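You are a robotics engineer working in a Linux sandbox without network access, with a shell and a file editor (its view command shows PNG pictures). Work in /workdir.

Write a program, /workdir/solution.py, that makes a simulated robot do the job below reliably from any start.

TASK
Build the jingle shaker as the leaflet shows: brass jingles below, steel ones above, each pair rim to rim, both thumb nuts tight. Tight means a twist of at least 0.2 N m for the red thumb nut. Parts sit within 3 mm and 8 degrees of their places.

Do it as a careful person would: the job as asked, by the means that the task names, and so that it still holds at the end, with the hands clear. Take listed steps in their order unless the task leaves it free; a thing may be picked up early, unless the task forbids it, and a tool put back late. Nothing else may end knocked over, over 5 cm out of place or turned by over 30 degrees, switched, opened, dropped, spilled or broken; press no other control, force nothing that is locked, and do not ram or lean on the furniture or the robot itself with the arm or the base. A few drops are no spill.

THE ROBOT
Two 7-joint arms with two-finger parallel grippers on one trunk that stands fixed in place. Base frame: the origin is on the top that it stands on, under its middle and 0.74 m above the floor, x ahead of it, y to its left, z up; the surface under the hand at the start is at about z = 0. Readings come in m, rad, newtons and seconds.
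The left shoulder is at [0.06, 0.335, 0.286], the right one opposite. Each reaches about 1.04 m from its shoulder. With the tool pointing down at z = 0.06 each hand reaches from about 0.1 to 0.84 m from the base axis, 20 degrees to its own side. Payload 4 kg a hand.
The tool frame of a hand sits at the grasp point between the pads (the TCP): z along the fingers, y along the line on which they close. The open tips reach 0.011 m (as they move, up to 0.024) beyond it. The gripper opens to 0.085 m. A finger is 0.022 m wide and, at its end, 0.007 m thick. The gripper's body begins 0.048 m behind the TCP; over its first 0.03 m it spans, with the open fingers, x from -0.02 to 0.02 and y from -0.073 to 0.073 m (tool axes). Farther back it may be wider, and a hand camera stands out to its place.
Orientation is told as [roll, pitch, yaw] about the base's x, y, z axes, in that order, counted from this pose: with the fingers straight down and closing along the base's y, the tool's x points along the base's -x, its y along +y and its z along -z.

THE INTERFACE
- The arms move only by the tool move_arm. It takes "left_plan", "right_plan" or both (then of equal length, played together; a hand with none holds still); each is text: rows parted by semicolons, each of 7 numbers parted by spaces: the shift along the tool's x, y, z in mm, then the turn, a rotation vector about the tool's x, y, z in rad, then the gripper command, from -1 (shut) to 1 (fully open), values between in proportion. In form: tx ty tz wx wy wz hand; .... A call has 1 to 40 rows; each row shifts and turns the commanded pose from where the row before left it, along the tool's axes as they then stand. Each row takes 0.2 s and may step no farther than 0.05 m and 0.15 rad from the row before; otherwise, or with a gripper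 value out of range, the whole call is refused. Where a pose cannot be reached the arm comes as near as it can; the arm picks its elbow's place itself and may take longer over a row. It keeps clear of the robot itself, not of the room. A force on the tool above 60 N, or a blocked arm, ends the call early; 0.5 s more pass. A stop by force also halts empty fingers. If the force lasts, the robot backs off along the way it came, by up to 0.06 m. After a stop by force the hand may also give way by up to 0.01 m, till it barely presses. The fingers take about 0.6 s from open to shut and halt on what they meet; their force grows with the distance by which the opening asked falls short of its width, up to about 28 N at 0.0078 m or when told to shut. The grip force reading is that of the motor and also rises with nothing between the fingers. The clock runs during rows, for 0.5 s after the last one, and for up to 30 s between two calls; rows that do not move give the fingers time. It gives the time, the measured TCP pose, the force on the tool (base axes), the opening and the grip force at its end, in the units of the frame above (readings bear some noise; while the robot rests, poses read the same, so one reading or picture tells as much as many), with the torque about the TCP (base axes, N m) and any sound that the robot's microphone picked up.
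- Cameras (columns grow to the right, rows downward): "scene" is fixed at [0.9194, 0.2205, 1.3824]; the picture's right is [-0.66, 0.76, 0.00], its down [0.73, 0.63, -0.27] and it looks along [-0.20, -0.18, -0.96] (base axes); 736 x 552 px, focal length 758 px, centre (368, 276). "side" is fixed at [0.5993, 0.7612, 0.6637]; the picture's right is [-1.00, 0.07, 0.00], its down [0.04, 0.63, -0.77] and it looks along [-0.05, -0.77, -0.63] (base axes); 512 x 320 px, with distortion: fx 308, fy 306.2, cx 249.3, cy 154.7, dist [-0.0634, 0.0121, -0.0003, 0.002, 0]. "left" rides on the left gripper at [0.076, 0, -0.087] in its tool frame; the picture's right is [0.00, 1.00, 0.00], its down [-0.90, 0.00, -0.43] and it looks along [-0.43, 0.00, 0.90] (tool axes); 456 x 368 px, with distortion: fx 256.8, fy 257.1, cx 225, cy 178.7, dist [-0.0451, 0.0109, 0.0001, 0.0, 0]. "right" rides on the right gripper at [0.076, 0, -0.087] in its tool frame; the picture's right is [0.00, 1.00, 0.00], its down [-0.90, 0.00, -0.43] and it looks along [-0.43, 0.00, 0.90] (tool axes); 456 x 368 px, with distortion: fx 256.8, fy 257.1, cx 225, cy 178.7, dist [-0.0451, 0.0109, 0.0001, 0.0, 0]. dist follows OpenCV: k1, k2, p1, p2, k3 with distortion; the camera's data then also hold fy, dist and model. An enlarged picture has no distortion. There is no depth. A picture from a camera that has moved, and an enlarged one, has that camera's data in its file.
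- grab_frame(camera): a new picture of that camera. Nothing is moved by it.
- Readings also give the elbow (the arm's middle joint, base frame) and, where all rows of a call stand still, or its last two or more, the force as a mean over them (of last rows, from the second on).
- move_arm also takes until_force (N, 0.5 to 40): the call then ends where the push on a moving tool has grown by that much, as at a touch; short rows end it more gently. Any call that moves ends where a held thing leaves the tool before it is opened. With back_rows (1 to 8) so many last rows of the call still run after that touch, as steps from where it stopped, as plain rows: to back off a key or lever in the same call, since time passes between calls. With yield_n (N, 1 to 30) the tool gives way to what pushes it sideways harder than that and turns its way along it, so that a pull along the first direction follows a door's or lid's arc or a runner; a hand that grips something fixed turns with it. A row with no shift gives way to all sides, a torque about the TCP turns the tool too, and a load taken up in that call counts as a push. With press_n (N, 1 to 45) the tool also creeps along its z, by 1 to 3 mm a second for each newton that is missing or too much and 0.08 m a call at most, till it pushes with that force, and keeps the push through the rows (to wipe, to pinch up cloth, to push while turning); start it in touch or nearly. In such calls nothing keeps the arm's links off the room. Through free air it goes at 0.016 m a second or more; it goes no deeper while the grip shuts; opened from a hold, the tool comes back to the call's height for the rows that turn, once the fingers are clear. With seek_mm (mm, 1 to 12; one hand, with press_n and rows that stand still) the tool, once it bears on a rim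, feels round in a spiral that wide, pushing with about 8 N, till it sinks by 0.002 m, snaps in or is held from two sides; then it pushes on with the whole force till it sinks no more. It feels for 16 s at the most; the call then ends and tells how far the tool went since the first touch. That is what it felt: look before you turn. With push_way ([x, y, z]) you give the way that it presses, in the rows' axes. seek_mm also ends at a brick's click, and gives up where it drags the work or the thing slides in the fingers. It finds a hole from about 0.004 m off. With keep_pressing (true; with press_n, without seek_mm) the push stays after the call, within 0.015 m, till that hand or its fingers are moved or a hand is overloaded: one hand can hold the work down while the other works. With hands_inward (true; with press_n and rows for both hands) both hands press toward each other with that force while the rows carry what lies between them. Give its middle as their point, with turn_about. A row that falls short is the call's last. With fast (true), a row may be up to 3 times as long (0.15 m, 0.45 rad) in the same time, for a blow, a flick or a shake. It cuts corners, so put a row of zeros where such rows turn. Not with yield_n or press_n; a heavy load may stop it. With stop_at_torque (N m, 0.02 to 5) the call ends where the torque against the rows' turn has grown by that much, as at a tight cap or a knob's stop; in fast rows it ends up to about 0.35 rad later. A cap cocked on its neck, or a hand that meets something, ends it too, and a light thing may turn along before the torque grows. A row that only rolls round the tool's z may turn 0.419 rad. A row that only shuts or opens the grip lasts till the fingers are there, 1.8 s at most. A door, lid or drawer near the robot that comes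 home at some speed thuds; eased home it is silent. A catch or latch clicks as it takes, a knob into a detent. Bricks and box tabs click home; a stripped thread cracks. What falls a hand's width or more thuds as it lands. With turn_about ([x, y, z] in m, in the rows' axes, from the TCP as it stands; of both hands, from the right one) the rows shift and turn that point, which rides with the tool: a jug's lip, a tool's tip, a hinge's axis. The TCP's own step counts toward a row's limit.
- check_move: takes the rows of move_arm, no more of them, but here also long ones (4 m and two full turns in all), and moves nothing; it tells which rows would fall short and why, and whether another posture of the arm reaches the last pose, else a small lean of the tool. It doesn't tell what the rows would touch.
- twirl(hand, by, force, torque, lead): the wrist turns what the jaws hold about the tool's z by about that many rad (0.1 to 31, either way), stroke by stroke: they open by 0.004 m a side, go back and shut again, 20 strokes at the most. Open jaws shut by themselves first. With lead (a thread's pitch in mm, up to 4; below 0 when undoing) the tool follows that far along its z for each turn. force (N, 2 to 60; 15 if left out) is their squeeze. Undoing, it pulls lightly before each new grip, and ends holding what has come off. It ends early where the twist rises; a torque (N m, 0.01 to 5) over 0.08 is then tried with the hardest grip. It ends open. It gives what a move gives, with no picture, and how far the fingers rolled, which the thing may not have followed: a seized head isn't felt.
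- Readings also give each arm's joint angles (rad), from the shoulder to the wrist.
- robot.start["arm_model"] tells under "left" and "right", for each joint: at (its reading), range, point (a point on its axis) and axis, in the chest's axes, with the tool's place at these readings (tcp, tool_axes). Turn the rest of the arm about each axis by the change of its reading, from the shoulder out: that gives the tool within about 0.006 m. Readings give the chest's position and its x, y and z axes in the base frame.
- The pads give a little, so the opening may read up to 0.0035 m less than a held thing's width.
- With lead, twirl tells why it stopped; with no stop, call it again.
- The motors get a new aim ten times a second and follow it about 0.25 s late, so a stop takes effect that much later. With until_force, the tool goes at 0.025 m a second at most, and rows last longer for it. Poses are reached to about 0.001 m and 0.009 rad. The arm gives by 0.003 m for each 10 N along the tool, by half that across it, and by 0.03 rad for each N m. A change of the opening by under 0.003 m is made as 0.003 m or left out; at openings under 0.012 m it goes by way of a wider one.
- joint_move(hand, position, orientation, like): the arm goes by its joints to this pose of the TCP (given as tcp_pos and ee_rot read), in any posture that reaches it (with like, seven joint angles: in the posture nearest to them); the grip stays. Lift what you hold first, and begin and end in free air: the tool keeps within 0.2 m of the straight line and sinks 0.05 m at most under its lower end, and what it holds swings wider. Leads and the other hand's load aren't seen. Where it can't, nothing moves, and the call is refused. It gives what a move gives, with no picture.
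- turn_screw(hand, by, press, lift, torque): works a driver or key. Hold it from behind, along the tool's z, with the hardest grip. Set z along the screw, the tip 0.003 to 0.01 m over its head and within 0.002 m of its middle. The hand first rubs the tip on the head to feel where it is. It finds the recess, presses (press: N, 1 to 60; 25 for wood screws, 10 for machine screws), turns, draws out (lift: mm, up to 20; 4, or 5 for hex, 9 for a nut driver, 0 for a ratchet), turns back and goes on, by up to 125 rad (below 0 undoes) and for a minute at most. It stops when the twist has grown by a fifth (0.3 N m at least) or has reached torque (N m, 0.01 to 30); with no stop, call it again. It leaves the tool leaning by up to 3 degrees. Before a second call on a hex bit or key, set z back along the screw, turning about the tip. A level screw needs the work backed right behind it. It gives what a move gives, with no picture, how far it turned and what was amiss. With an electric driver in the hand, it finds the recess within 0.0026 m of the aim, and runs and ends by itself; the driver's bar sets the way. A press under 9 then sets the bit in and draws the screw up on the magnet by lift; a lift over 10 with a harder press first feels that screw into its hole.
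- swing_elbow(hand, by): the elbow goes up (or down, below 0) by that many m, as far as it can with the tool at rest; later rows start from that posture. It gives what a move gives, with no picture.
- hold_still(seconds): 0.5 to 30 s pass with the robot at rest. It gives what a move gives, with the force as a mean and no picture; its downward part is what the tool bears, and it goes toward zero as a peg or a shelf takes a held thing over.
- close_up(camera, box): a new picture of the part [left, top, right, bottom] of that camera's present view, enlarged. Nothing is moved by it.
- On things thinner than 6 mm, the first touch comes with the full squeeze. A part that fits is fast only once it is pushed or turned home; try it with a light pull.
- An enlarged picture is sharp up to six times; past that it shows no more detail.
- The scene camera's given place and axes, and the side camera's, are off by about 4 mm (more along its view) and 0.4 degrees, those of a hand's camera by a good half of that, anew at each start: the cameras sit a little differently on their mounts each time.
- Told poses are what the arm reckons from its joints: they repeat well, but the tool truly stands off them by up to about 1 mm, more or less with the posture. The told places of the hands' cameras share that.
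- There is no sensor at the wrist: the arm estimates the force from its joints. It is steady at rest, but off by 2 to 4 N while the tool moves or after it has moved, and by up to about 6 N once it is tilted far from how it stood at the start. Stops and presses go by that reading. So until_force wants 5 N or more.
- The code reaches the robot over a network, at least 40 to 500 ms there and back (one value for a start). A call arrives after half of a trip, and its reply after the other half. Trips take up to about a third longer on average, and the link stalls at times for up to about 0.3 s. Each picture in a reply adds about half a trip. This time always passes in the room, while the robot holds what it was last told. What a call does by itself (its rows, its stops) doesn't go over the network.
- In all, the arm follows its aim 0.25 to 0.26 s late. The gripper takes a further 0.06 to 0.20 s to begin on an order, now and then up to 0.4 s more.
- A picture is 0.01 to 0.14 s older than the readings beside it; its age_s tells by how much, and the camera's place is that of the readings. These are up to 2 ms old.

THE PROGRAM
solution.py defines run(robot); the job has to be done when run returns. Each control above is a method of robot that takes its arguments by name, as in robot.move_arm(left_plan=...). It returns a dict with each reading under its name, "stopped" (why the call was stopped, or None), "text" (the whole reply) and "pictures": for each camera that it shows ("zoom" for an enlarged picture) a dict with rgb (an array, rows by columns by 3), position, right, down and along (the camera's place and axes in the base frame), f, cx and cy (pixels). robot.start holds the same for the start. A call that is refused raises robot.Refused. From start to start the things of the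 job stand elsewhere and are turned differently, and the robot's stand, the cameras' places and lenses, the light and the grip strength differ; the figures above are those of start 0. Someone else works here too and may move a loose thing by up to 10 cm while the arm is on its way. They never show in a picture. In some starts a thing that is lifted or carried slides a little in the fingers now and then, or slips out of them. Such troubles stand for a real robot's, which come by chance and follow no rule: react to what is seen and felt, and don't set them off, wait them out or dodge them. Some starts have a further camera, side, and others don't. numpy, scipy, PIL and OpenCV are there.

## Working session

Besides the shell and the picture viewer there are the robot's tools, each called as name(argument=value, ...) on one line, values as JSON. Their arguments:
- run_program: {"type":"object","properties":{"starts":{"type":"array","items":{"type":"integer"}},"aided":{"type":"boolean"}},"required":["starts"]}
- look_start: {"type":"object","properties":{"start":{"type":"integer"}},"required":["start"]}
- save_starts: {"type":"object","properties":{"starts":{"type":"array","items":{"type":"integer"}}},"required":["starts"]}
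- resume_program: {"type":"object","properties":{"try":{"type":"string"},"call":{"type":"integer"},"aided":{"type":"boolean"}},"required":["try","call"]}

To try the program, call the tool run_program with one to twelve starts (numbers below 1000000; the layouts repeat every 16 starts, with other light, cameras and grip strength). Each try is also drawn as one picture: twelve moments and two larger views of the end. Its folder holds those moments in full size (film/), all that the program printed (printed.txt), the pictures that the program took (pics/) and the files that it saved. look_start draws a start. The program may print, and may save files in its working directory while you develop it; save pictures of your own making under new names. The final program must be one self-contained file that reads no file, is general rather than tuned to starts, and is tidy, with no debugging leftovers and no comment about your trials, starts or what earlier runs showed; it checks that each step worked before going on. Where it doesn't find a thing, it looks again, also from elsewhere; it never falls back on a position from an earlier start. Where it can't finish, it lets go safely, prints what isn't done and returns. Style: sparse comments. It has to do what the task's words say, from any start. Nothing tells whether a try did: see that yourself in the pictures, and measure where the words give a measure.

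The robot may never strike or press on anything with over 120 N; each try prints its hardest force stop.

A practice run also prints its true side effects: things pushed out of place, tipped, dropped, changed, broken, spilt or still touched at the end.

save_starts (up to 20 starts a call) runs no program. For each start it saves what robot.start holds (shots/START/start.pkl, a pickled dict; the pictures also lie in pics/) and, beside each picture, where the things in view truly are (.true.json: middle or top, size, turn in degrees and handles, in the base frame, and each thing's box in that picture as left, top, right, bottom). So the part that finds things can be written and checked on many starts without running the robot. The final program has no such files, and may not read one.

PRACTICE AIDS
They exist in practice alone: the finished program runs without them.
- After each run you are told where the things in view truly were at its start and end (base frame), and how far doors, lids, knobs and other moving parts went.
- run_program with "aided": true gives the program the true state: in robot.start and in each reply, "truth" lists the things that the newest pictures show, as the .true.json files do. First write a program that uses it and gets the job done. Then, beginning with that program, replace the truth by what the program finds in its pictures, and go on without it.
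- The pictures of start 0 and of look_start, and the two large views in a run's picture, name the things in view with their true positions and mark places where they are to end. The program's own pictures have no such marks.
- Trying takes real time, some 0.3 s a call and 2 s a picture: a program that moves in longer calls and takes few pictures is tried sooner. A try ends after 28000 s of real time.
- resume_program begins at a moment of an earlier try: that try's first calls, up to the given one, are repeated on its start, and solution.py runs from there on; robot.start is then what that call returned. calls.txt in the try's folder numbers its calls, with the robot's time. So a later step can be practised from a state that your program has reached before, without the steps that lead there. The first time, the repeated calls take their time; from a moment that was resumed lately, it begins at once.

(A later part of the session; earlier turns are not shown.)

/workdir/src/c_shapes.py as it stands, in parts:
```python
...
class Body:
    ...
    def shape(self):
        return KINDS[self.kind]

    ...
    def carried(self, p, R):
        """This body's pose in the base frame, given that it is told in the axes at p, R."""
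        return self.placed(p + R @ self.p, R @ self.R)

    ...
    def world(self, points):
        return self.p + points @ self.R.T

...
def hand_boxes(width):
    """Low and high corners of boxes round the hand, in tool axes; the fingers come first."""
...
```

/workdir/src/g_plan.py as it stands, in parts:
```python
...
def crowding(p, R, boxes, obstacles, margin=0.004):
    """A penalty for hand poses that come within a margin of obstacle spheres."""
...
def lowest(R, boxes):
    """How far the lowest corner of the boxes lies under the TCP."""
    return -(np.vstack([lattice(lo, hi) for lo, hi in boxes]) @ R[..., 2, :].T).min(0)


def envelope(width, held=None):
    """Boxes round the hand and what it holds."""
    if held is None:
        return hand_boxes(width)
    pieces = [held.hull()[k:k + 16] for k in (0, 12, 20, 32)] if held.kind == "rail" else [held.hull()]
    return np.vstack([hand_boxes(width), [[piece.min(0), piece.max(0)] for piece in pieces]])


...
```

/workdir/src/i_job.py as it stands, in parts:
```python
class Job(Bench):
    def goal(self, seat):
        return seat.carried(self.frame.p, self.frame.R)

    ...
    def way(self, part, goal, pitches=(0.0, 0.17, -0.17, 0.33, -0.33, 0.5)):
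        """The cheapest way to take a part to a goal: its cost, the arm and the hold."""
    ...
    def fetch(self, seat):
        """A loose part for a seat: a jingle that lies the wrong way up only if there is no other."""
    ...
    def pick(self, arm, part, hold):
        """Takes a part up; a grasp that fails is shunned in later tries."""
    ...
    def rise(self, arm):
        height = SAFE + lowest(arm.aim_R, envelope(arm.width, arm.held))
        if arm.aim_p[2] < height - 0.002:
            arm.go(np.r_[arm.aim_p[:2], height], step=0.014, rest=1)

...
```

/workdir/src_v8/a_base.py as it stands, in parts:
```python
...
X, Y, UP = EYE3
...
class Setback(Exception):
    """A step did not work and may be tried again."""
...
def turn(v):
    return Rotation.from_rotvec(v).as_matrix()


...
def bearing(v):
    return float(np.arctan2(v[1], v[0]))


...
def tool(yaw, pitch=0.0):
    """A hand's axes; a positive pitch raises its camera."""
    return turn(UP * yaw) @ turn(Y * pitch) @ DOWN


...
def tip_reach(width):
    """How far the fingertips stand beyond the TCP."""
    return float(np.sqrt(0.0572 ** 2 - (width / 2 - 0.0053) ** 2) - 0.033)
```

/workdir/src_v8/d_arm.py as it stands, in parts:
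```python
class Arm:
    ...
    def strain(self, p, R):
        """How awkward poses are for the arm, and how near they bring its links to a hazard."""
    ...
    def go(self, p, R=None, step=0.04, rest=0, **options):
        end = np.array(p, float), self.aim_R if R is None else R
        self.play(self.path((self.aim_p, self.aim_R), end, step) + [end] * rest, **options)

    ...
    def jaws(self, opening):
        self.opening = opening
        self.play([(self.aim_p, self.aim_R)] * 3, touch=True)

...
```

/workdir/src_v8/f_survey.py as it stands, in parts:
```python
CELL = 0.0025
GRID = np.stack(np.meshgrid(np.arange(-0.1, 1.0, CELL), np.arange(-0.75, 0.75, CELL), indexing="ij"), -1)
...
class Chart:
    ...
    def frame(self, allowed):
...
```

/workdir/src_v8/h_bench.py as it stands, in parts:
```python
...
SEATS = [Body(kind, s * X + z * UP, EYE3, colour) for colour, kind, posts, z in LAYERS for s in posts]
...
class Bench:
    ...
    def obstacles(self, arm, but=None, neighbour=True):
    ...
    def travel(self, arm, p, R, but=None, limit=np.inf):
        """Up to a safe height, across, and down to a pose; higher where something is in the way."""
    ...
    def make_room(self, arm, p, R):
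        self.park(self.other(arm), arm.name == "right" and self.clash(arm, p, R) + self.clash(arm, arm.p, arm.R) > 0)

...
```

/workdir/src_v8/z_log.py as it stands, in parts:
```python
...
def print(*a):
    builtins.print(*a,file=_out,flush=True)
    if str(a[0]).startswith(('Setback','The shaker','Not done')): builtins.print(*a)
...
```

```bash
cd /workdir && sed -n 272,350p src/i_job.py; cat src/e_locate.py; cat src/z_log.py
```

```text
    def meeting(self, giver, hold):
        """Poses in which the two hands face each other, fingers crosswise, with the held part between them."""
        options, away = [], giver.held.R[:, 2] * np.sign(giver.held.R[2, 2])
        for x, angle, sign in itertools.product((0.5, 0.56), np.arange(24) * np.pi / 12, (-1, 1)):
            R = turn(angle * Y) @ turn(swing(away, -giver.side * Y))
            p, wide = [x, 0.0, 0.32] - R @ giver.held.p, sign * unit(R[:, 1] * [1, 0, 1])
            S = np.column_stack([wide, np.cross(giver.side * Y, wide), giver.side * Y])
            poses = (p, R), (other_way_up(giver.held.carried(p, R)).p - S @ hold.p, S)
            cost = sum(arm.strain(q, T) + crowding(q[None], T[None], hand_boxes(0.06), balls(self.leaflet, 0.04))[0]
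                       for arm, (q, T) in zip((giver, self.other(giver)), poses))
            options.append((cost, poses))
        LOG.say("NOTE meeting", min(o[0] for o in options))  # dev
        return min(options, key=lambda option: option[0])[1]

    def turn_over(self, part):
        """Picks a part up and passes it to the other hand, which takes it from its underside; gives that arm."""
        pitches = PINCH if lies_flat(part) else np.pi * (part.kind == "nut") + np.arange(-2, 3) * 0.16
        ways = [(arm, holding(part, pitch), np.sin(pitch) ** 2) for arm in self.arms for pitch in pitches]
        giver, hold, _ = min(ways, key=lambda way: self.grasp(way[0], part, way[1])[0] + way[2])
        self.pick(giver, part, hold)
        self.rise(giver)
        self.see_hold(giver)
        taker, hold = self.other(giver), holding(other_way_up(giver.held), 0.0)
        (p, R), (q, S) = self.meeting(giver, hold)
        self.travel(giver, p - 0.08 * R[:, 2], R)
        taker.opening = grip_width(part) + 0.02
        self.travel(taker, q - 0.08 * S[:, 2], S)
        giver.settle(p, R)
        taker.go(q, S, 0.005, rest=1, until_force=15)
        taker.jaws(0.0)
        if abs(taker.width - grip_width(part)) < 0.0035:
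            giver.held, taker.held = None, hold
        free = giver if taker.held else taker
        free.jaws(grip_width(part) + 0.02)
        for arm in (free, self.other(free)):
            arm.go(arm.aim_p - 0.08 * arm.aim_R[:, 2], step=0.02)
        if free is taker:
            raise Setback("the other hand missed the %s" % part.kind)
        return taker

    def let_go(self, arm):
        arm.held = None
        arm.jaws(min(arm.width + 0.009, 0.085))
        self.rise(arm)

    def rise(self, arm):
        height = SAFE + lowest(arm.aim_R, envelope(arm.width, arm.held))
        if arm.aim_p[2] < height - 0.002:
            arm.go(np.r_[arm.aim_p[:2], height], step=0.014, rest=1)

    def stand_beside(self, arm, p, R, tip):
        """Goes to the place nearest over a pose from which a post's tip shows beside the held part."""
        p = np.r_[p[:2], SAFE + lowest(R, envelope(arm.width, arm.held))]
        axes = np.array([unit(R[:, 0] * FLAT), unit(R[:, 1] * FLAT), UP])
        place = p - 0.027 * axes[0]
        if arm.held.kind == "rail":
            offsets = lattice([-0.22, 0.045, 0.035], [0.16, 0.085, 0.035], (20, 5, 1))
            places = p + np.vstack([offsets, offsets * [1, -1, 1]]) @ axes
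            shown = arm.sees(places, R, tip + lattice([-0.012, -0.008, -0.02], [0.012, 0.008, 0.0]) @ axes)
            cost = arm.strain(places, R) + 50 * np.linalg.norm(places - p, axis=1) + HOPELESS * ~shown
            place = places[cost.argmin()]
        self.travel(arm, place, R)
        arm.go(place, R, rest=1)

    def sight(self, arm, seat):
        """From just beside the post, measures both the frame and the part in the hand."""
        for _ in range(3):
            cost, p, R = self.berth(arm, self.goal(seat), arm.held, steady=1.0)
            if cost > HOPELESS:
                self.put_down(arm)
                raise Setback("the %s cannot be put on as it is held" % seat.kind)
            self.make_room(arm, p, R)
            post = BOLTS[int(self.frame.R[:, 0] @ R[:, 0] > 0)] if seat.kind == "rail" else seat.p[0]
            tip = post * X + post_top(seat) * UP
            self.stand_beside(arm, p, R, self.frame.world(tip))
            before, wide = self.frame, arm.photo()
            try:
                self.frame = self.sight_frame(wide.without(arm.load()))
COLOUR_KINDS = {"brass": JINGLES, "steel": JINGLES, "black": ("spacer",), "red": ("nut",),
                "yellow": ("rail",), "green": ("rail",)}
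LEANING = [(0.25, 8), (0.5, 8), (0.8, 12), (1.15, 16)]
# Likely and less likely tilts of a resting part, each with the number of directions to try.
TILTS = {"cup": ([(0.0, 1)], LEANING), "dome": ([(0.0, 1)], LEANING), "spacer": ([(0.0, 1), (np.pi / 2, 17)], LEANING),
         "nut": ([(0.0, 1), (np.pi, 1)], LEANING + [(np.pi / 2, 32), (2.3, 12), (2.8, 8)])}
RAIL_LEANS = [0 * X], [a * X for a in (-1.57, -0.4, 0.4, 1.57)] + [0.08 * k * Y for k in range(-4, 5)]
ON_TABLE = dict(shift=[0.002, 0.002, 1e-6], spin=[1e-6, 1e-6, 0.01])


def best(bodies):
    return max(bodies, key=lambda body: body.score)


def ranked(bodies):
    return sorted(bodies, key=lambda body: -body.score)


def guesses(view, rough, leaning):
    """Poses in which a part may rest on the line of sight to its rough place."""
    for kind in COLOUR_KINDS[rough.colour]:
        if kind == "rail":
            turns = [rough.R @ turn(UP * 0.012 * k) @ turn(lean) for k in range(-7, 8) for lean in RAIL_LEANS[leaning]]
        else:
            leans = [tilt * heading(2 * np.pi * k / n) for tilt, n in TILTS[kind][leaning] for k in range(n)]
            turns = [body.R for lean in leans for body in spins(Body(kind, 0 * UP, turn(lean)))]
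        for R, floor in itertools.product(turns, (0.0, TRAY_TOP) + (() if kind in ROLLERS else (0.021,))):
            body = Body(kind, 0 * UP, R, rough.colour)
            body.perch = rough.perch
            height = rough.perch + floor + body.middle[2] - body.hull()[:, 2].min()
            yield body.placed(view.slide(rough.middle, height) - body.middle)


def fit_part(views, part):
    spin = [0.1, 0.03, 0.02] if part.kind == "rail" else [0.08, 0.08, 0.2 * (part.kind == "nut")]
    return refine(views, part, 0.002, spin, part.R, (5.0, 3.0, 2.0, 1.5))


def locate(view, rough, span):
    """The pose of the part that shows near a rough place: likely tilts first, then others, then finer steps."""
    found = rough.placed(score=0.0)
    for leaning, step in ((False, 0.0), (True, 0.0), (True, 0.15), (True, 0.15), (True, 0.08)):
        if step:
            matches = [match(view, found.placed(R=found.R @ turn(step * heading(a))), 0.004) for a in range(6)]
        else:
            matches = ranked(match(view, body, span) for body in guesses(view, rough, leaning))
        fits = [fit_part([view], body) for body in [m for m in matches if paint_of(view, m)][:6]]
        found = best([found] + [fit for fit in fits if paint_of(view, fit)])
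        if found.score > 0.7:
            break
    return found


def paint_of(view, part):
    """The colour that a part shows, or None if it shows none that parts of its kind come in."""
    lo, hi = part.bounds()
    uv = view.px(part.world(lattice(0.8 * lo + 0.2 * hi, 0.2 * lo + 0.8 * hi, (8, 8, 3))))
    if not view.shows(uv).any():
        return None
    r, g, b = np.log(view.sample(view.rgb, uv[view.shows(uv)]) + 4).T
    if part.kind == "nut":
        underside = (view.p - part.p) @ part.R[:, 2] < 0
        return "red" if np.mean((r - g > 0.25) & (g - b < 0.6 * (r - g))) > (0.25 if underside else 0.6) else None
    if part.kind == "spacer":
        return "black" if np.mean((np.ptp([r, g, b], axis=0) < 0.65) & (g < np.log(155))) > 0.6 else None
    if part.colour == "green":
        return "green" if np.median(g - r) > 0.28 else None
    if part.colour == "yellow":
        return "yellow" if np.mean((r - g < 0.36 * (g - b)) & (g - r < 0.1)) > 0.5 else None
    if abs(unit(view.p - part.p) @ part.R[:, 2]) < 0.3:
        return None
    return "brass" if np.median(r - b) > 0.45 else "steel"


def ledges(view, part):
    """Obstacles for the tray, where its wood shows round a part that touches the table."""
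    points = part.middle * FLAT + lattice([-0.05, -0.05, TRAY_TOP], [0.05, 0.05, TRAY_TOP], (26, 26, 1))
    uv = view.px(points)
    r, g, _ = view.sample(view.rgb, uv).T
    wood = view.without([part.hull(0.002)]).shows(uv) & (r > 1.1 * g) & (floor_under(part) == 0)
    return balls(points[wood] + 0.0015 * UP, 0.0)


def spins(part):
    return [part.placed(R=part.R @ turn(UP * a)) for a in ((0, 0.21, 0.42) if part.kind == "nut" else (0,))]


def find_again(view, part, span):
    return best(fit_part([view], match(view, guess, span)) for guess in spins(part))


def find_either_way(view, part, span):
    """As find_again, but a jingle may turn out to lie the other way up."""
    rival = part.placed()
    rival.kind = REVERSE.get(part.kind)
    return best(find_again(view, guess, span) for guess in (part, rival) if guess.kind)


def find_held(view, part, R):
    """The pose of a part between the pads of a hand with axes R; it may have slid or swung there."""
    axes = np.column_stack([np.cross(R[:, 1], part.R[:, 2]), R[:, 1], part.R[:, 2]])
    spin = [0.03, 0.06, {"nut": 0.2, "rail": 0.01}.get(part.kind, 0.0)]

    def fit(guess):
        return refine([view], guess, [0.002, 0.001, 0.002], spin, axes, (5.0, 3.0, 2.0, 1.5))

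    found = best(fit(match(view, guess, 0.002, R)) for guess in spins(part))
    if found.score < 0.65:
        step = 0.04 if part.kind == "rail" else 0.15
        swung = (guess.placed(R=turn(a * step * R[:, 1]) @ guess.R) for guess in spins(part) for a in range(-5, 6))
        matches = ranked(match(view, guess, 0.012, R[:, [0, 2, 1]]) for guess in swung)
        found = best([found] + [fit(guess) for guess in matches[:4]])
    return found
import pickle, time as _time
np.set_printoptions(suppress=True, linewidth=220, precision=4)
import builtins
_out=open('log.txt','w')
def print(*a):
    builtins.print(*a,file=_out,flush=True)
    if str(a[0]).startswith(('Setback','The shaker','Not done')): builtins.print(*a)
class _Log:
    def __init__(s): s.n=0; s.f=None; s.calls=0; s.t=0
    def move(s,a,reply,miss,twist):
        s.t=reply['t']; s.calls+=1
        extra={k:v for k,v in reply.items() if not(k.startswith(('left','right','chest','stopped','stops so')) or k in('t','text','truth','pictures'))}
        print('   ',a.name[0],reply['t'],a.p,'e',np.round(miss*1000,1),np.round(twist*1000).astype(int),'F',a.force,'Tz',a.torque[2],'w',a.width,a.squeeze,'q',np.round(a.joints,1),'ed %.0f gap %.0f'%(1000*size(a.elbow-a.posture(a.p,a.R)[1]),1000*(gap_between(a.spheres()[10:30],balls(a.hazards,0))+0.008 if len(a.hazards) else 1)),(a.stopped or '')[:90],extra or '')
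    def say(s,*a): print(*[np.round(x,4) if isinstance(x,(float,np.floating,np.ndarray)) else x for x in a])
    def pic(s,**d):
        if s.f is None: s.f=open('log.pkl','wb')
        pickle.dump(d,s.f); s.f.flush(); print('  pic',s.n,d.get('tag','')); s.n+=1
LOG=_Log()
def _view(s,arm,view):
    s.v=view; view.n=s.n
    d=dict(position=view.told_p,right=view.told_R[:,0],down=view.told_R[:,1],along=view.told_R[:,2],f=view.f[0],fy=view.f[1],cx=view.c[0]+.5,cy=view.c[1]+.5,dist=view.dist,jpg=cv2.imencode('.jpg',view.rgb.astype(np.uint8),[1,96,cv2.IMWRITE_JPEG_SAMPLING_FACTOR,cv2.IMWRITE_JPEG_SAMPLING_FACTOR_444])[1],mount=view.mount,n=s.n)
    if arm: d.update(hand=arm.name,tcp=arm.p,R=arm.R,w=arm.width)
    if s.f is None: s.f=open('log.pkl','wb')
    pickle.dump(d,s.f); s.f.flush(); s.n+=1
def _fit(s,tag,b,view,ref):
    print('  FIT',tag,'#%s'%(view.n if view else '-'),b.kind,b.colour,'score %.2f'%b.score,np.round(b.p*1000,1),'d',np.round((b.middle-ref.middle)*1000,1),'tilt %.1f'%np.degrees(b.tilt),'yaw %.2f'%np.degrees(bearing(b.R[:,0])) if b.kind in('rail','frame') else '')
    if view:
        pickle.dump(dict(fit=tag,n=view.n,kind=b.kind,colour=b.colour,p=b.p,R=b.R,score=b.score,ref_p=ref.p,ref_R=ref.R,ref_kind=ref.kind,stack=[(x.kind,x.p) for x in b.stack]),s.f); s.f.flush()
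_Log.view=_view; _Log.fit=_fit
def _state(s,J):
    d=dict(t=s.t,mounts=[a.mount for a in J.arms],frame=(J.frame.p,J.frame.R),n=len(J.stack),scene=J.scene_mount,rests=J.rests,leaflet=J.leaflet)
    pickle.dump(d,open('state_%02d_%d.pkl'%(len(J.stack),s.t),'wb'))
_Log.state=_state
```

```bash
cd /workdir && cat src/d_arm.py; sed -n 60,224p src/c_shapes.py
```

```text
class Arm:
    UPPER, FORE, WRIST = 0.4208, 0.3143, 0.3095

    def __init__(self, robot, name):
        self.robot, self.name = robot, name
        self.side = 1.0 if name == "left" else -1.0
        self.shoulder = np.array([0.06, 0.335 * self.side, 0.286])
        self.mount, self.lens, self.held, self.hazards = np.zeros(6), None, None, np.zeros((0, 3))
        self.read(robot.start)
        self.opening = self.width
        self.rebase()

    def read(self, reply):
        self.p = np.array(reply[self.name + "_tcp_pos"], float)
        self.R = Rotation.from_euler("xyz", reply[self.name + "_ee_rot"]).as_matrix() @ DOWN
        self.force = np.array(reply[self.name + "_contact_force"], float)  # dev
        self.torque = np.array(reply[self.name + "_wrist_torque"], float)  # dev
        self.joints = np.array(reply[self.name + "_joint angles"], float)
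        self.elbow = np.array(reply[self.name + "_elbow"], float)
        self.width = float(reply[self.name + "_width"])
        self.squeeze = float(reply[self.name + "_grip_force"])
        self.stopped = reply.get("stopped")

    def rebase(self):
        """The robot's commanded pose is never told, so it is tracked here from the last known one."""
        self.aim_p, self.aim_R, self.samples = self.p.copy(), self.R.copy(), 1

    def posture(self, p, R):
        """For poses with the elbow upright: the wrist's distance, the elbow, and the last three joints' turn."""
        reach = p - self.WRIST * R[..., 2] - self.shoulder
        d = np.linalg.norm(reach, axis=-1, keepdims=True)
        hinge = unit(np.cross(UP, reach))
        along = (self.UPPER ** 2 - self.FORE ** 2 + d * d) / (2 * d)
        elbow = (along * reach + np.sqrt(np.maximum(self.UPPER ** 2 - along ** 2, 0)) * np.cross(reach, hinge)) / d
        forearm = unit(reach - elbow)
        axis = np.cross(forearm, R[..., 2])
        twist = np.arctan2(dot(forearm, np.cross(hinge, axis)), dot(hinge, axis))
        bend = np.arccos(np.clip(dot(forearm, R[..., 2]), -1, 1))
        roll = np.arctan2(dot(R[..., 2], np.cross(axis, R[..., 1])), -dot(axis, R[..., 1]))
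        return d[..., 0], self.shoulder + elbow, twist, bend, roll

    def roll(self, p, R):
        return float(self.posture(p, R)[4])

    def strain(self, p, R):
        """How awkward poses are for the arm, and how near they bring its links to a hazard."""
        d, elbow, twist, bend, roll = self.posture(p, R)
        t = np.linspace(0, 1, 12).reshape(-1, *[1] * elbow.ndim)
        links = np.concatenate([elbow + t * (end - elbow) for end in (self.shoulder, p - self.WRIST * R[..., 2])])
        gap = cdist(links.reshape(-1, 3), self.hazards).min(1, initial=1.0).reshape(links.shape[:-1]).min(0) - 0.048
        lean = dot(elbow - self.shoulder, unit((p - self.WRIST * R[..., 2] - self.shoulder) * FLAT)) / self.UPPER
        return (over(-gap, -0.04, 0.01) + over(-gap, -0.015, 0.001) + over(d, 0.67, 0.03) + over(d, 0.715, 0.003)
                + over(-d, -0.36, 0.06) + over(-d, -0.27, 0.005) + over(-lean, -0.16, 0.07)
                + over(np.abs(roll), 1.2, 0.6) + over(np.abs(roll), 2.1, 0.1) + over(np.abs(twist), 1.3, 0.25)
                + over(bend, 1.85, 0.05) + over(-bend, -0.4, 0.1))

    def spheres(self, p=None, R=None, slack=0.0):
        """Spheres round the arm as it stands, or as it would stand at a pose, with some slack for the elbow."""
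        p, R, elbow = (self.p, self.R, self.elbow) if p is None else (p, R, self.posture(p, R)[1])
        joints = [self.shoulder * FLAT, self.shoulder, elbow, p - self.WRIST * R[:, 2], p - 0.03 * R[:, 2]]
        links = np.vstack([line(a, b, 10)[0] for a, b in zip(joints, joints[1:])])
        camera = p + np.array([[0.08, 0, -0.105], [0.05, 0, -0.165]]) @ R.T
        return np.vstack([balls(links, 0.055), balls(camera, 0.045), balls([elbow], 0.055 + slack)])

    def clearance(self):
        """The gap from the arm's links, as they stand, to the hazards and to the unknown room at the robot's side."""
        gap = cdist(self.spheres()[10:30, :3], self.hazards).min(initial=1.0) - 0.048
        return min(gap, 0.48 - self.side * self.elbow[1])

    def outline(self):
        """Clouds of points whose hulls cover the arm, for the picture of another camera."""
        cube = lattice(-np.ones(3), np.ones(3))
        return self.fingers(0.008, None) + [ball[:3] + 0.9 * ball[3] * cube for ball in self.spheres()[:36]]

    def fingers(self, margin=0.0004, boxes=9):
        return [self.p + lattice(lo - margin, hi + margin, (3, 3, 3)) @ self.R.T
                for lo, hi in hand_boxes(self.width)[:boxes]]

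    def load(self, margin=0.002):
        return [self.held.carried(self.p, self.R).hull(margin)] if self.held else []

    def sees(self, places, R, points):
        """From which of these places the hand's camera would see all the points, past its fingers and load."""
        lens, p, S = self.lens
        view = lens.without([p + (cloud - self.p) @ self.R @ S.T for cloud in self.fingers() + self.load()])
        return view.shows(view.px(p + (points - places[:, None]) @ R @ S.T)).all(1)

    def photo(self, point=None, radius=0.0):
        """A picture from the hand, enlarged to a radius round a point if one is given."""
        if point is None or self.lens is None:
            reply = self.robot.grab_frame(camera=self.name)
            view = View(reply["pictures"][self.name], self.mount)
            self.lens = view, self.p.copy(), self.R.copy()
        if point is not None:
            lens, p, R = self.lens
            lens.remount(self.mount)
            there, full = p + R @ ((point - self.p) @ self.R), np.array([lens.w, lens.h])
            half = full / 2 * np.clip(2 * radius * lens.scale(there) / lens.h, 1 / 6, 1)
            middle = np.clip(lens.px(there), half, full - half)
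            box = [int(round(v)) for v in np.r_[middle - half, middle + half]]
            view = View(self.robot.close_up(camera=self.name, box=box)["pictures"]["zoom"], self.mount)
        LOG.view(self, view)  # dev
        return view.without(self.fingers())

    def path(self, start, end, step, angle=0.14):
        """Poses from start to end, rolling the way that keeps the last joint off its ends."""
        (p0, R0), (p1, R1) = start, end
        (yaw0, lean0), (yaw1, lean1) = yaw_and_lean(R0), yaw_and_lean(R1)
        roll0, joint = self.roll(p0, R0), -self.side * self.joints[6]
        if size(p0 - self.aim_p) < 1e-9 and abs(roll0) > 2.0:
            roll0 = joint + wrap(roll0 - joint)
        sweep = wrap(yaw1 - yaw0)
        if size(p1 - p0) > 0.02 or abs(sweep) > 0.3:
            sweep += 2 * np.pi * round((self.roll(p1, R1) - roll0 - sweep) / (2 * np.pi))
        n = int(max(1, np.ceil(size(p1 - p0) / step), np.ceil((abs(sweep) + size(lean1 - lean0)) / angle)))
        return [(p0 + t * (p1 - p0), turn(lean0 + t * (lean1 - lean0)) @ tool(yaw0 + t * sweep))
                for t in np.arange(1, n + 1) / n]

    def rolled(self, by, step=0.41):
        """Poses that wait for the fingers and then roll the hand about its own axis."""
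        return [(self.aim_p, self.aim_R @ turn(UP * a)) for a in np.linspace(0, by, int(abs(by) / step) + 2)]

    def rows(self, poses):
        p0, R0, out = self.aim_p, self.aim_R, []
        grip = np.clip(self.opening / 0.0425 - 1, -1, 1)
        for p, R in poses:
            out.append("%.3f %.3f %.3f %.6f %.6f %.6f %.4f" % (*(1000 * R0.T @ (p - p0)), *rotvec(R0.T @ R), grip))
            p0, R0 = p, R
        return {self.name + "_plan": ";".join(out)}

    def play(self, poses, touch=False, **options):
        """Runs the poses as rows; without `touch`, anything that stops the arm is a setback."""
        for k in range(0, len(poses), 40):
            reply, before = self.robot.move_arm(**self.rows(poses[k:k + 40]), **options), self.aim_p
            self.read(reply)
            self.aim_p, self.aim_R = poses[k:k + 40][-1]
            miss, twist = self.p - self.aim_p, rotvec(self.R @ self.aim_R.T)
            astray = size(miss) > (0.015 if touch else 0.006) or size(twist) > 0.05
            LOG.move(self, reply, miss, twist)  # dev
            if self.stopped or astray or "commanded pose" in reply["text"] or "out of reach" in reply["text"]:
                self.rebase()
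                if touch and self.stopped and "left the tool" not in self.stopped:
                    return
                raise Setback(self.stopped or "the %s arm did not get where it was sent" % self.name)
            if self.held and self.width < grip_width(self.held) - 0.005:
                raise Setback("the %s slipped out" % self.held.kind)
            if not touch and size(self.aim_p - before) > 0.001:
                self.samples += 1
                self.aim_p = self.aim_p + max(0.25, 1 / self.samples) * miss
                self.aim_R = turn(max(0.15, 1 / self.samples) * twist) @ self.aim_R

    def go(self, p, R=None, step=0.04, rest=0, **options):
        end = np.array(p, float), self.aim_R if R is None else R
        self.play(self.path((self.aim_p, self.aim_R), end, step) + [end] * rest, **options)

    def glide(self, poses):
        """Goes a long way in stretches, keeping the elbow upright."""
        for stretch in np.array_split(np.arange(len(poses)), (len(poses) + 6) // 7):
            self.play([poses[k] for k in stretch])
            self.raise_elbow()

    def settle(self, p, R, step=0.02):
        for _ in range(3):
            self.go(p, R, step, rest=1)
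            if size((self.p - p) * [1, 1, 0.4]) < 0.0007:
                return

    def jaws(self, opening):
        self.opening = opening
        self.play([(self.aim_p, self.aim_R)] * 3, touch=True)

    def raise_elbow(self):
        """Brings an elbow that has drifted aside back upright, where the planning expects it."""
        if size(self.elbow - self.posture(self.p, self.R)[1]) > 0.07:
            with contextlib.suppress(self.robot.Refused):
                LOG.say("  elbow", size(self.elbow - self.posture(self.p, self.R)[1]), self.p)  # dev
                self.read(self.robot.swing_elbow(hand=self.name, by=0.2))
                LOG.say("  elbow", size(self.elbow - self.posture(self.p, self.R)[1]), self.p)  # dev

    def unwind(self):
        """Goes by the joints to a plain posture, high over the table."""
        with contextlib.suppress(self.robot.Refused):
            self.read(self.robot.joint_move(hand=self.name, position=[0.47, 0.32 * self.side, 0.41],
                                            orientation=[0.0, 0.0, 3.1], like=[0.0, 0.25, 0.0, 1.4, 0.0, 1.5, 0.0]))
            self.rebase()
    edges = [lobe(z, 0.0135, 6, a) for z, shows in ((0.0, top), (-KNOB, bottom))
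             for a in angles if shows or heading(a) @ unit(eye * FLAT) > 0.35]
    edges += [circle(-0.015 * UP, 0.0032, 20)] if bottom else [lobe(0.0, 0.00325, 2, a) for a in angles if top]
    points, tangents = circle(-0.015 * UP, 0.008, 40)
    beyond = np.linalg.norm((points + (eye - points) * (0.015 - KNOB) / (eye[2] + 0.015)) * FLAT, axis=1) > 0.0135
    seen = bottom | beyond & (points @ (eye * FLAT) > 0)
    return edges + [(points[seen], tangents[seen])]


def block_edges(eye, x0, x1, half, top, bottom, r, ends=(X, -X)):
    """The outline of a block whose edges are rounded with radius r."""
    edges = []
    for out in (Y, -Y, *ends):
        run, (lo, hi), off = (Y, (-half, half), max(out[0] * x0, out[0] * x1)) if out[0] else (X, (x0, x1), half)
        heights = [top - r] if eye @ out < off else [bottom + r] if r else [bottom, top]
        for z in heights:
            core = (off - r) * out + z * UP
            normal = unit(np.cross(run, eye - core))
            edge = core + r * normal * np.sign(normal @ out)
            edges.append(line(edge + (lo + r + 0.002) * run, edge + (hi - r - 0.002) * run, int(8 + 130 * (hi - lo))))
    return edges


def rail_edges(eye):
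    holes = [circle(s * X, 0.0035 if s in BOLTS else 0.0028, 16) for s in PINS + BOLTS if eye[2] > 0.25 * size(eye)]
    return holes + block_edges(eye, -0.125, 0.125, 0.016, 0.0, -0.01, 0.0)


def post_edges(eye, s):
    top, tip, r, taper = (BOLT_TOP, 0.002, 0.003, 0.0015) if s in BOLTS else (PIN_TOP, 0.0008, 0.002, 0.002)
    apex = s * X + top * UP
    shoulder = apex - taper * UP
    return ([circle(apex, tip, 24 if s in BOLTS else 8), circle(shoulder, r, 14, bearing(apex - eye), 1.35)]
            + flanks(eye, shoulder, 0.012, r, 8) + flanks(eye, shoulder - 0.012 * UP, 0.05, r, 10))


def frame_edges(eye):
    return (block_edges(eye, -0.125, 0.125, 0.023, BAR_TOP, 0.0, 0.003)
            + block_edges(eye, 0.125, 0.215, 0.014, BAR_TOP, 0.0, 0.007, [X])
            + [edge for s in PINS + BOLTS for edge in post_edges(eye, s)])


def lattice(lo, hi, counts=(2, 2, 2)):
    return np.array(list(itertools.product(*(np.linspace(a, b, n) for a, b, n in zip(lo, hi, counts)))))


def balls(points, r):
    return np.column_stack([points, np.full(len(points), r)])


@dataclass
class Kind:
    edges: object
    half: tuple
    below: float
    above: float = 0.0
    grip: float = 0.0
    gap: float = 0.0


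KINDS = {
    "cup": Kind(functools.partial(jingle_edges, crown=-CROWN), (0.022, 0.022), 0.0054, grip=0.0048, gap=0.012),
    "dome": Kind(functools.partial(jingle_edges, crown=CROWN), (0.022, 0.022), 0.0006, CROWN, grip=0.0048, gap=0.012),
    "spacer": Kind(spacer_edges, (0.01, 0.01), 0.026, grip=0.012, gap=0.014),
    "nut": Kind(nut_edges, (0.0135, 0.0135), 0.015, grip=0.010, gap=0.012),
    "rail": Kind(rail_edges, (0.125, 0.016), 0.01, grip=0.0095, gap=0.014),
    "frame": Kind(frame_edges, (0.125, 0.023), 0.0, BAR_TOP),
}


class Body:
    """A rigid thing and its pose.

    The frame's `stack` holds the parts on it, in its own axes; the edges of its `marks` count as its own.
    A loose part's `ledges` are the obstacles seen round it; one that has fallen on the frame lies on a `perch`,
    somewhere up the `ray` along which the survey saw it. A part held `endwise` is gripped by its end faces."""

    def __init__(self, kind, p, R=EYE3, colour=None):
        self.kind, self.colour, self.score, self.checked, self.laid = kind, colour, 0.0, False, False
        self.p, self.R, self.stack, self.marks = np.array(p, float), R, [], []
        self.perch, self.ray, self.ledges, self.endwise = 0.0, UP, np.zeros((0, 4)), False

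    @property
    def shape(self):
        return KINDS[self.kind]

    @property
    def tilt(self):
        return size(swing(UP, self.R[:, 2]))

    @property
    def middle(self):
        return self.world(UP * (self.shape.above - self.shape.below) / 2)

    def placed(self, p=None, R=None, score=None):
        body = copy.copy(self)
        body.p, body.R = self.p if p is None else p, self.R if R is None else R
        body.score = self.score if score is None else score
        return body

    def carried(self, p, R):
        """This body's pose in the base frame, given that it is told in the axes at p, R."""
        return self.placed(p + R @ self.p, R @ self.R)

    def within(self, p, R):
        return self.placed((self.p - p) @ R, R.T @ self.R)

    def world(self, points):
        return self.p + points @ self.R.T

    def moved_from(self, other, length):
        """How far the origin and a point along the x axis have moved, added up."""
        return size(self.p - other.p) + size(self.world(length * X) - other.world(length * X))

    def bounds(self):
        return np.r_[-np.array(self.shape.half), -self.shape.below], np.r_[self.shape.half, self.shape.above]

    def hull(self, margin=0.0):
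        lo, hi = self.bounds()
        if hi[0] != hi[1]:
            return self.world(lattice(lo - margin, hi + margin, (12, 2, 2)))
        return self.world(np.vstack([circle(z * UP, hi[0] + margin, 16)[0] for z in (lo[2] - margin, hi[2] + margin)]))

    def edges(self, eye):
        eye = (eye - self.p) @ self.R
        edges = self.shape.edges(eye) + [mark.edges(eye) for mark in self.marks]
        points, tangents = (np.concatenate(each) for each in zip(*edges))
        seen = np.ones(len(points), bool)
        for part in self.stack:
            near, far = np.sort([(part.p + corner - points) / (eye - points + 1e-12) for corner in part.bounds()], 0)
            seen &= np.maximum(near.max(1), 0.001) > far.min(1)
        return self.world(points[seen]), tangents[seen] @ self.R.T

    def spheres(self):
        """Spheres that fill the body, as rows of centre and radius."""
        if self.kind == "frame":
            local = np.vstack([balls(lattice([-0.116, -0.014, 0.009], [0.116, 0.014, 0.009], (24, 3, 1)), 0.009),
                               balls(lattice([0.13, -0.005, 0.009], [0.206, 0.005, 0.009], (9, 2, 1)), 0.009)]
                              + [balls(line(s * X + BAR_TOP * UP, s * X + top * UP, 14)[0], 0.003)
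                                 for posts, top in ((PINS, PIN_TOP), (BOLTS, BOLT_TOP)) for s in posts]
                              + [part.spheres() for part in self.stack])
        elif self.kind == "rail":
            local = balls(lattice([-0.12, -0.011, -0.005], [0.12, 0.011, -0.005], (25, 3, 1)), 0.005)
        elif self.kind == "spacer":
            local = balls(lattice(-0.019 * UP, -0.007 * UP, (1, 1, 3)), 0.0105)
        elif self.kind == "nut":
            local = balls(circle(-0.006 * UP, 0.0075, 8)[0], 0.0065)
        else:
            local = balls(np.vstack([circle(0 * UP, 0.02, 16)[0], circle(0 * UP, 0.009, 6)[0]]), 0.002)
        return np.column_stack([self.world(local[:, :3]), local[:, 3]])


def hand_boxes(width):
    """Low and high corners of boxes round the hand, in tool axes; the fingers come first."""
    y, tip = width / 2, tip_reach(width)
    finger = np.array([[[-0.011, y, tip - 0.038], [0.011, y + 0.008, tip]],
                       [[-0.009, y + 0.007, tip - 0.03], [0.009, y + 0.014, tip - 0.013]],
                       [[-0.009, y + 0.003, tip - 0.044], [0.009, y + 0.024, tip - 0.028]],
                       [[-0.02, y + 0.003, tip - 0.06], [0.02, y + 0.033, tip - 0.042]]])
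    other = np.sort(finger * [1, -1, 1], axis=1)
    return np.vstack([finger, other, [[[-0.02, -0.07, -0.085], [0.02, 0.07, -0.048]],
                                      [[-0.043, -0.045, -0.16], [0.043, 0.045, -0.078]],
                                      [[-0.046, -0.046, -0.35], [0.046, 0.046, -0.16]],
                                      [[0.03, -0.024, -0.135], [0.112, 0.024, -0.069]],
                                      [[0.03, -0.048, -0.19], [0.085, 0.048, -0.145]]]])
```

```bash
cd /workdir && cat > exp_lay.py <<'EOF'
_old_build=Job.build
def _build(self):
    seed=int(abs(sum(self.robot.start['left_tcp_pos'])+3*sum(self.robot.start['right_tcp_pos']))*1e4)+SEED
    rng=np.random.default_rng(seed); done=set()
    first=[SEATS[6],SEATS[7],SEATS[-2],SEATS[-1]]
    SEATS[:]=first+[s for s in SEATS if s not in first]
    oldm=Job.mount
    def lay(self,seat):
        part=self.fetch(seat)
        _,arm,hold=self.way(part,self.goal(seat),(0.0,))
        self.pick(arm,part,hold); self.rise(arm)
        opts=[]
        r=part.shape.half[0]
        for k in range(60):
            side=rng.choice([-1,1]); s=rng.uniform(-0.11,0.11)
            R=tool(bearing(self.frame.R[:,0])+rng.choice([0,np.pi]),0.0)@turn(Y*rng.choice([-1,1])*(0.95 if part.kind=='spacer' else 1.2))
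            p=self.frame.world(np.array([s,side*(0.023+r+0.034),0.0]))
            p[2]=0.004+lowest(R,envelope(0.04,arm.held))
            R2=tool(bearing(self.frame.R[:,0])+rng.choice([0,np.pi]))
            mid=arm.held.carried(p,R).middle
            q=np.r_[mid[:2],0.003+tip_reach(0.0)]+side*(r+0.022)*self.frame.R[:,1]
            ob=self.obstacles(arm,neighbour=False)
            room=ndimage.distance_transform_edt(self.bare)*CELL
            cell=np.unravel_index(np.linalg.norm(GRID-q[:2],axis=-1).argmin(),room.shape)
            c=arm.strain(p,R)+arm.strain(q,R2)+crowding(p[None],R[None],envelope(0.04,arm.held),ob)[0]+crowding(q[None],R2[None],hand_boxes(0.0),ob)[0]+50*(room[cell]<0.035)
            opts.append((float(c),side,p,R,q,R2))
        c,side,p,R,q,R2=min(opts,key=lambda o:o[0])
        print('NOTE LAY',part.kind,c,side,p)
        self.make_room(arm,p,R); self.travel(arm,p+0.02*UP,R)
        arm.go(p,R,0.005,rest=1,touch=True,until_force=10)
        arm.held=None; arm.jaws(arm.width+0.008); arm.jaws(arm.opening); self.rise(arm)
        arm.opening=0.0
        self.travel(arm,q+0.03*UP,R2); arm.go(q,R2,0.005,touch=True,until_force=10)
        arm.go(q-side*(0.034+0.022-0.009-0.002)*self.frame.R[:,1],R2,0.0015,touch=True)
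        arm.go(arm.aim_p+side*0.01*self.frame.R[:,1],R2,0.003,touch=True)
        self.rise(arm)
    def mount(self,seat):
        n=len(self.stack)
        if n>=4: raise KeyboardInterrupt
        if n not in done:
            done.add(n); lay(self,seat)
            raise Setback('laid on purpose')
        oldm(self,seat)
    Job.mount=mount
    try: _old_build(self)
    except KeyboardInterrupt: pass
Job.build=_build
SEED=0
EOF
python build.py exp_lay.py; cat src/a_base.py | sed -n 1,85p; cat resume.py; cat lg.sh
```

```text
2012 lines
"""Builds the jingle shaker: finds each part by camera, threads it on its post and tightens the nuts."""

import contextlib
import copy
import functools
import itertools
from dataclasses import dataclass

import cv2
import numpy as np
from scipy import ndimage
from scipy.spatial.distance import cdist
from scipy.spatial.transform import Rotation

EYE3 = np.eye(3)
X, Y, UP = EYE3
FLAT = np.array([1.0, 1.0, 0.0])
DOWN = np.diag([-1.0, 1.0, -1.0])


class Setback(Exception):
    """A step did not work and may be tried again."""


class NoWay(Setback):
    """An arm cannot get to a place, and has not set out."""


def unit(v):
    v = np.asarray(v, float)
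    return v / (np.linalg.norm(v, axis=-1, keepdims=True) + 1e-12)


def size(v):
    return float(np.linalg.norm(v))


def dot(a, b):
    return (a * b).sum(-1)


def over(value, limit, scale):
    """A penalty that grows as a value passes its limit."""
    return (np.maximum(value - limit, 0) / scale) ** 2


def turn(v):
    return Rotation.from_rotvec(v).as_matrix()


def rotvec(R):
    return Rotation.from_matrix(R).as_rotvec()


def swing(a, b):
    """The shortest rotation vector that takes direction a to b."""
    axis = np.cross(a, b)
    return unit(axis) * np.arctan2(size(axis), a @ b)


def heading(a):
    return np.array([np.cos(a), np.sin(a), 0.0])


def bearing(v):
    return float(np.arctan2(v[1], v[0]))


def wrap(a):
    return (a + np.pi) % (2 * np.pi) - np.pi


def tool(yaw, pitch=0.0):
    """A hand's axes; a positive pitch raises its camera."""
    return turn(UP * yaw) @ turn(Y * pitch) @ DOWN


def yaw_and_lean(R):
    lean = swing(-UP, R[:, 2])
    return bearing(-turn(-lean) @ R[:, 0]), lean


def tip_reach(width):
    """How far the fingertips stand beyond the TCP."""
    return float(np.sqrt(0.0572 ** 2 - (width / 2 - 0.0053) ** 2) - 0.033)
import sys,glob,re
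# usage: python resume.py RUN SEAT [index]  -> builds solution.py that resumes there
run,seat=sys.argv[1],int(sys.argv[2]); k=int(sys.argv[3]) if len(sys.argv)>3 else 0
from dev import rundir
import pickle,os
d=rundir(run)
f=sorted(glob.glob(d+'/state_%02d_*.pkl'%seat),key=os.path.getmtime)[k]; st=pickle.load(open(f,'rb'))
calls=[l.split() for l in open(d+'/calls.txt') if l[0].isdigit()]
c=[int(l[0]) for l in calls if abs(float(l[1])-st['t'])<0.06 and l[3]=='move_arm']
print('try',os.path.basename(d),'call',c)
open('/tmp/extra.py','w').write("""
def _prep(self):
    st=pickle.load(open(%r,'rb'))
    for a,m in zip(self.arms,st['mounts']): a.mount=m; a.hazards=st['leaflet'][st['leaflet'][:,2]>0.1]
    self.frame=Body('frame',*st['frame']); self.frame.stack=self.stack; self.stack+=[s.placed(s.p.copy()) for s in SEATS[:st['n']]]
    self.scene_mount,self.rests,self.leaflet=st['scene'],st['rests'],st['leaflet']
    self.survey()
Job.prepare=_prep
"""%f)
os.system('python /workdir/build.py /tmp/extra.py '+' '.join(sys.argv[4:]))
#!/bin/bash
# lg.sh RUN START from to
sed -n "$3,$4p" /workdir/runs/$(printf %03d $1)_start$2/log.txt | sed -E -e 's/\] \[[-0-9 ]*\] F/] F/' -e 's/ Tz [-0-9.]* / /' -e 's/  +/ /g' -e 's/\[ /[/g' | cut -c1-${5:-190}
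```

run_program(starts=[6,1,12])

```text
start 6: the program ran to its end; ended at 619 s after 356 calls; force stops 0; side effects: none; picture: runs/035_start6/film.png
truly, at the start (base frame, m): shaker frame middle [0.458, -0.062, 0.051], turned 32.0 degrees; brass jingle middle [0.581, -0.511, 0.025], turned 174.0 degrees; brass jingle middle [0.59, -0.435, 0.025], turned 174.0 degrees; brass jingle middle [0.598, -0.36, 0.025], turned 174.0 degrees; brass jingle middle [0.506, -0.503, 0.021], turned 174.0 degrees; brass jingle middle [0.514, -0.427, 0.021], turned 174.0 degrees; brass jingle middle [0.522, -0.351, 0.021], turned 174.0 degrees; shaker spacer middle [0.617, 0.078, 0.013], turned -168.0 degrees; shaker spacer middle [0.631, 0.174, 0.022], turned 176.0 degrees; yellow shaker rail middle [0.525, 0.238, 0.026], turned 176.0 degrees; steel jingle middle [0.43, -0.494, 0.025], turned 174.0 degrees; steel jingle middle [0.438, -0.419, 0.025], turned 174.0 degrees; steel jingle middle [0.447, -0.343, 0.025], turned 174.0 degrees; steel jingle middle [0.355, -0.486, 0.021], turned 174.0 degrees; steel jingle middle [0.363, -0.41, 0.021], turned 174.0 degrees; steel jingle middle [0.371, -0.335, 0.021], turned 174.0 degrees
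truly, at the end (base frame, m): shaker frame middle [0.454, -0.057, 0.051], turned 34.0 degrees; brass jingle middle [0.581, -0.511, 0.025], turned 174.0 degrees; brass jingle middle [0.59, -0.435, 0.025], turned 174.0 degrees; brass jingle middle [0.598, -0.36, 0.025], turned 174.0 degrees; brass jingle middle [0.506, -0.503, 0.021], turned 174.0 degrees; brass jingle middle [0.514, -0.427, 0.021], turned 174.0 degrees; brass jingle middle [0.522, -0.351, 0.021], turned 174.0 degrees; shaker spacer middle [0.328, -0.143, 0.031], turned -163.0 degrees; shaker spacer middle [0.631, 0.174, 0.022], turned 176.0 degrees; yellow shaker rail middle [0.525, 0.238, 0.026], turned 176.0 degrees; steel jingle middle [0.43, -0.494, 0.025], turned 174.0 degrees; steel jingle middle [0.438, -0.419, 0.025], turned 174.0 degrees; steel jingle middle [0.447, -0.343, 0.025], turned 174.0 degrees; steel jingle middle [0.355, -0.486, 0.021], turned 174.0 degrees; steel jingle middle [0.363, -0.41, 0.021], turned 174.0 degrees; steel jingle middle [0.371, -0.335, 0.021], turned 174.0 degrees
Setback: laid on purpose
Setback: laid on purpose
Setback: laid on purpose
Setback: the left arm did not get where it was sent
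Not done. Parts not put on: brass cup, brass cup, brass cup, brass dome, brass dome, brass dome, yellow rail, steel cup, steel cup, steel cup, steel dome, steel dome, steel dome, black spacer, black spacer, green rail. Nuts not tight: 2.

start 1: the program ran to its end; ended at 732 s after 360 calls; force stops 0; side effects: none; picture: runs/035_start1/film.png
truly, at the start (base frame, m): shaker frame middle [0.494, -0.003, 0.051], turned -160.0 degrees; brass jingle middle [0.649, -0.476, 0.025], turned 172.0 degrees; brass jingle middle [0.66, -0.401, 0.025], turned 172.0 degrees; brass jingle middle [0.671, -0.326, 0.025], turned 172.0 degrees; brass jingle middle [0.574, -0.465, 0.021], turned 172.0 degrees; brass jingle middle [0.585, -0.39, 0.021], turned 172.0 degrees; brass jingle middle [0.596, -0.315, 0.021], turned 172.0 degrees; shaker spacer middle [0.604, 0.183, 0.022], turned 101.0 degrees; shaker spacer middle [0.667, 0.229, 0.022], turned 72.0 degrees; yellow shaker rail middle [0.512, 0.291, 0.026], turned -179.0 degrees; steel jingle middle [0.499, -0.455, 0.025], turned 172.0 degrees; steel jingle middle [0.51, -0.379, 0.025], turned 172.0 degrees; steel jingle middle [0.521, -0.304, 0.025], turned 172.0 degrees; steel jingle middle [0.424, -0.444, 0.021], turned 172.0 degrees; steel jingle middle [0.434, -0.369, 0.021], turned 172.0 degrees; steel jingle middle [0.445, -0.293, 0.021], turned 172.0 degrees
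truly, at the end (base frame, m): shaker frame middle [0.502, 0.001, 0.051], turned -160.0 degrees; brass jingle middle [0.649, -0.476, 0.025], turned 172.0 degrees; brass jingle middle [0.66, -0.401, 0.025], turned 172.0 degrees; brass jingle middle [0.671, -0.326, 0.025], turned 172.0 degrees; brass jingle middle [0.574, -0.465, 0.021], turned 172.0 degrees; brass jingle middle [0.585, -0.39, 0.021], turned 172.0 degrees; brass jingle middle [0.596, -0.315, 0.021], turned 172.0 degrees; shaker spacer middle [0.442, -0.02, 0.031], turned -48.0 degrees; shaker spacer middle [0.667, 0.229, 0.022], turned 72.0 degrees; yellow shaker rail middle [0.512, 0.291, 0.026], turned -179.0 degrees; steel jingle middle [0.499, -0.455, 0.025], turned 172.0 degrees; steel jingle middle [0.51, -0.379, 0.025], turned 172.0 degrees; steel jingle middle [0.521, -0.304, 0.025], turned 172.0 degrees; steel jingle middle [0.424, -0.444, 0.021], turned 172.0 degrees; steel jingle middle [0.434, -0.369, 0.021], turned 172.0 degrees; steel jingle middle [0.445, -0.293, 0.021], turned 172.0 degrees
Setback: laid on purpose
Setback: laid on purpose
Setback: the left arm did not get where it was sent
Setback: the left arm did not get where it was sent
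Not done. Parts not put on: brass cup, brass cup, brass cup, brass dome, brass dome, brass dome, yellow rail, steel cup, steel cup, steel cup, steel dome, steel dome, steel dome, black spacer, black spacer, green rail. Nuts not tight: 2.

start 12: the program ran to its end; ended at 568 s after 354 calls; force stops 0; side effects: none; picture: runs/035_start12/film.png
truly, at the start (base frame, m): shaker frame middle [0.457, -0.162, 0.051], turned 173.0 degrees; brass jingle middle [0.628, -0.417, 0.025], turned -177.0 degrees; brass jingle middle [0.624, -0.341, 0.025], turned -177.0 degrees; brass jingle middle [0.62, -0.265, 0.025], turned -177.0 degrees; brass jingle middle [0.552, -0.421, 0.021], turned -177.0 degrees; brass jingle middle [0.548, -0.345, 0.021], turned -177.0 degrees; brass jingle middle [0.544, -0.269, 0.021], turned -177.0 degrees; shaker spacer middle [0.63, 0.082, 0.013], turned 132.0 degrees; shaker spacer middle [0.698, 0.187, 0.013], turned -171.0 degrees; yellow shaker rail middle [0.523, 0.297, 0.026], turned 178.0 degrees; steel jingle middle [0.476, -0.425, 0.025], turned -177.0 degrees; steel jingle middle [0.472, -0.349, 0.025], turned -177.0 degrees; steel jingle middle [0.468, -0.273, 0.025], turned -177.0 degrees; steel jingle middle [0.4, -0.428, 0.021], turned -177.0 degrees; steel jingle middle [0.396, -0.353, 0.021], turned -177.0 degrees; steel jingle middle [0.392, -0.277, 0.021], turned -177.0 degrees
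truly, at the end (base frame, m): shaker frame middle [0.458, -0.171, 0.051], turned 171.0 degrees; brass jingle middle [0.628, -0.417, 0.025], turned -177.0 degrees; brass jingle middle [0.624, -0.341, 0.025], turned -177.0 degrees; brass jingle middle [0.62, -0.265, 0.025], turned -177.0 degrees; brass jingle middle [0.552, -0.421, 0.021], turned -177.0 degrees; brass jingle middle [0.548, -0.345, 0.021], turned -177.0 degrees; brass jingle middle [0.544, -0.269, 0.021], turned -177.0 degrees; shaker spacer middle [0.396, -0.161, 0.031], turned -172.0 degrees; shaker spacer middle [0.698, 0.187, 0.013], turned -171.0 degrees; yellow shaker rail middle [0.523, 0.297, 0.026], turned 178.0 degrees; steel jingle middle [0.476, -0.425, 0.025], turned -177.0 degrees; steel jingle middle [0.472, -0.349, 0.025], turned -177.0 degrees; steel jingle middle [0.468, -0.273, 0.025], turned -177.0 degrees; steel jingle middle [0.4, -0.428, 0.021], turned -177.0 degrees; steel jingle middle [0.396, -0.353, 0.021], turned -177.0 degrees; steel jingle middle [0.392, -0.277, 0.021], turned -177.0 degrees
Setback: laid on purpose
Setback: laid on purpose
Setback: laid on purpose
Setback: the right arm did not get where it was sent
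Not done. Parts not put on: brass cup, brass cup, brass cup, brass dome, brass dome, brass dome, yellow rail, steel cup, steel cup, steel cup, steel dome, steel dome, steel dome, black spacer, black spacer, green rail. Nuts not tight: 2.
```

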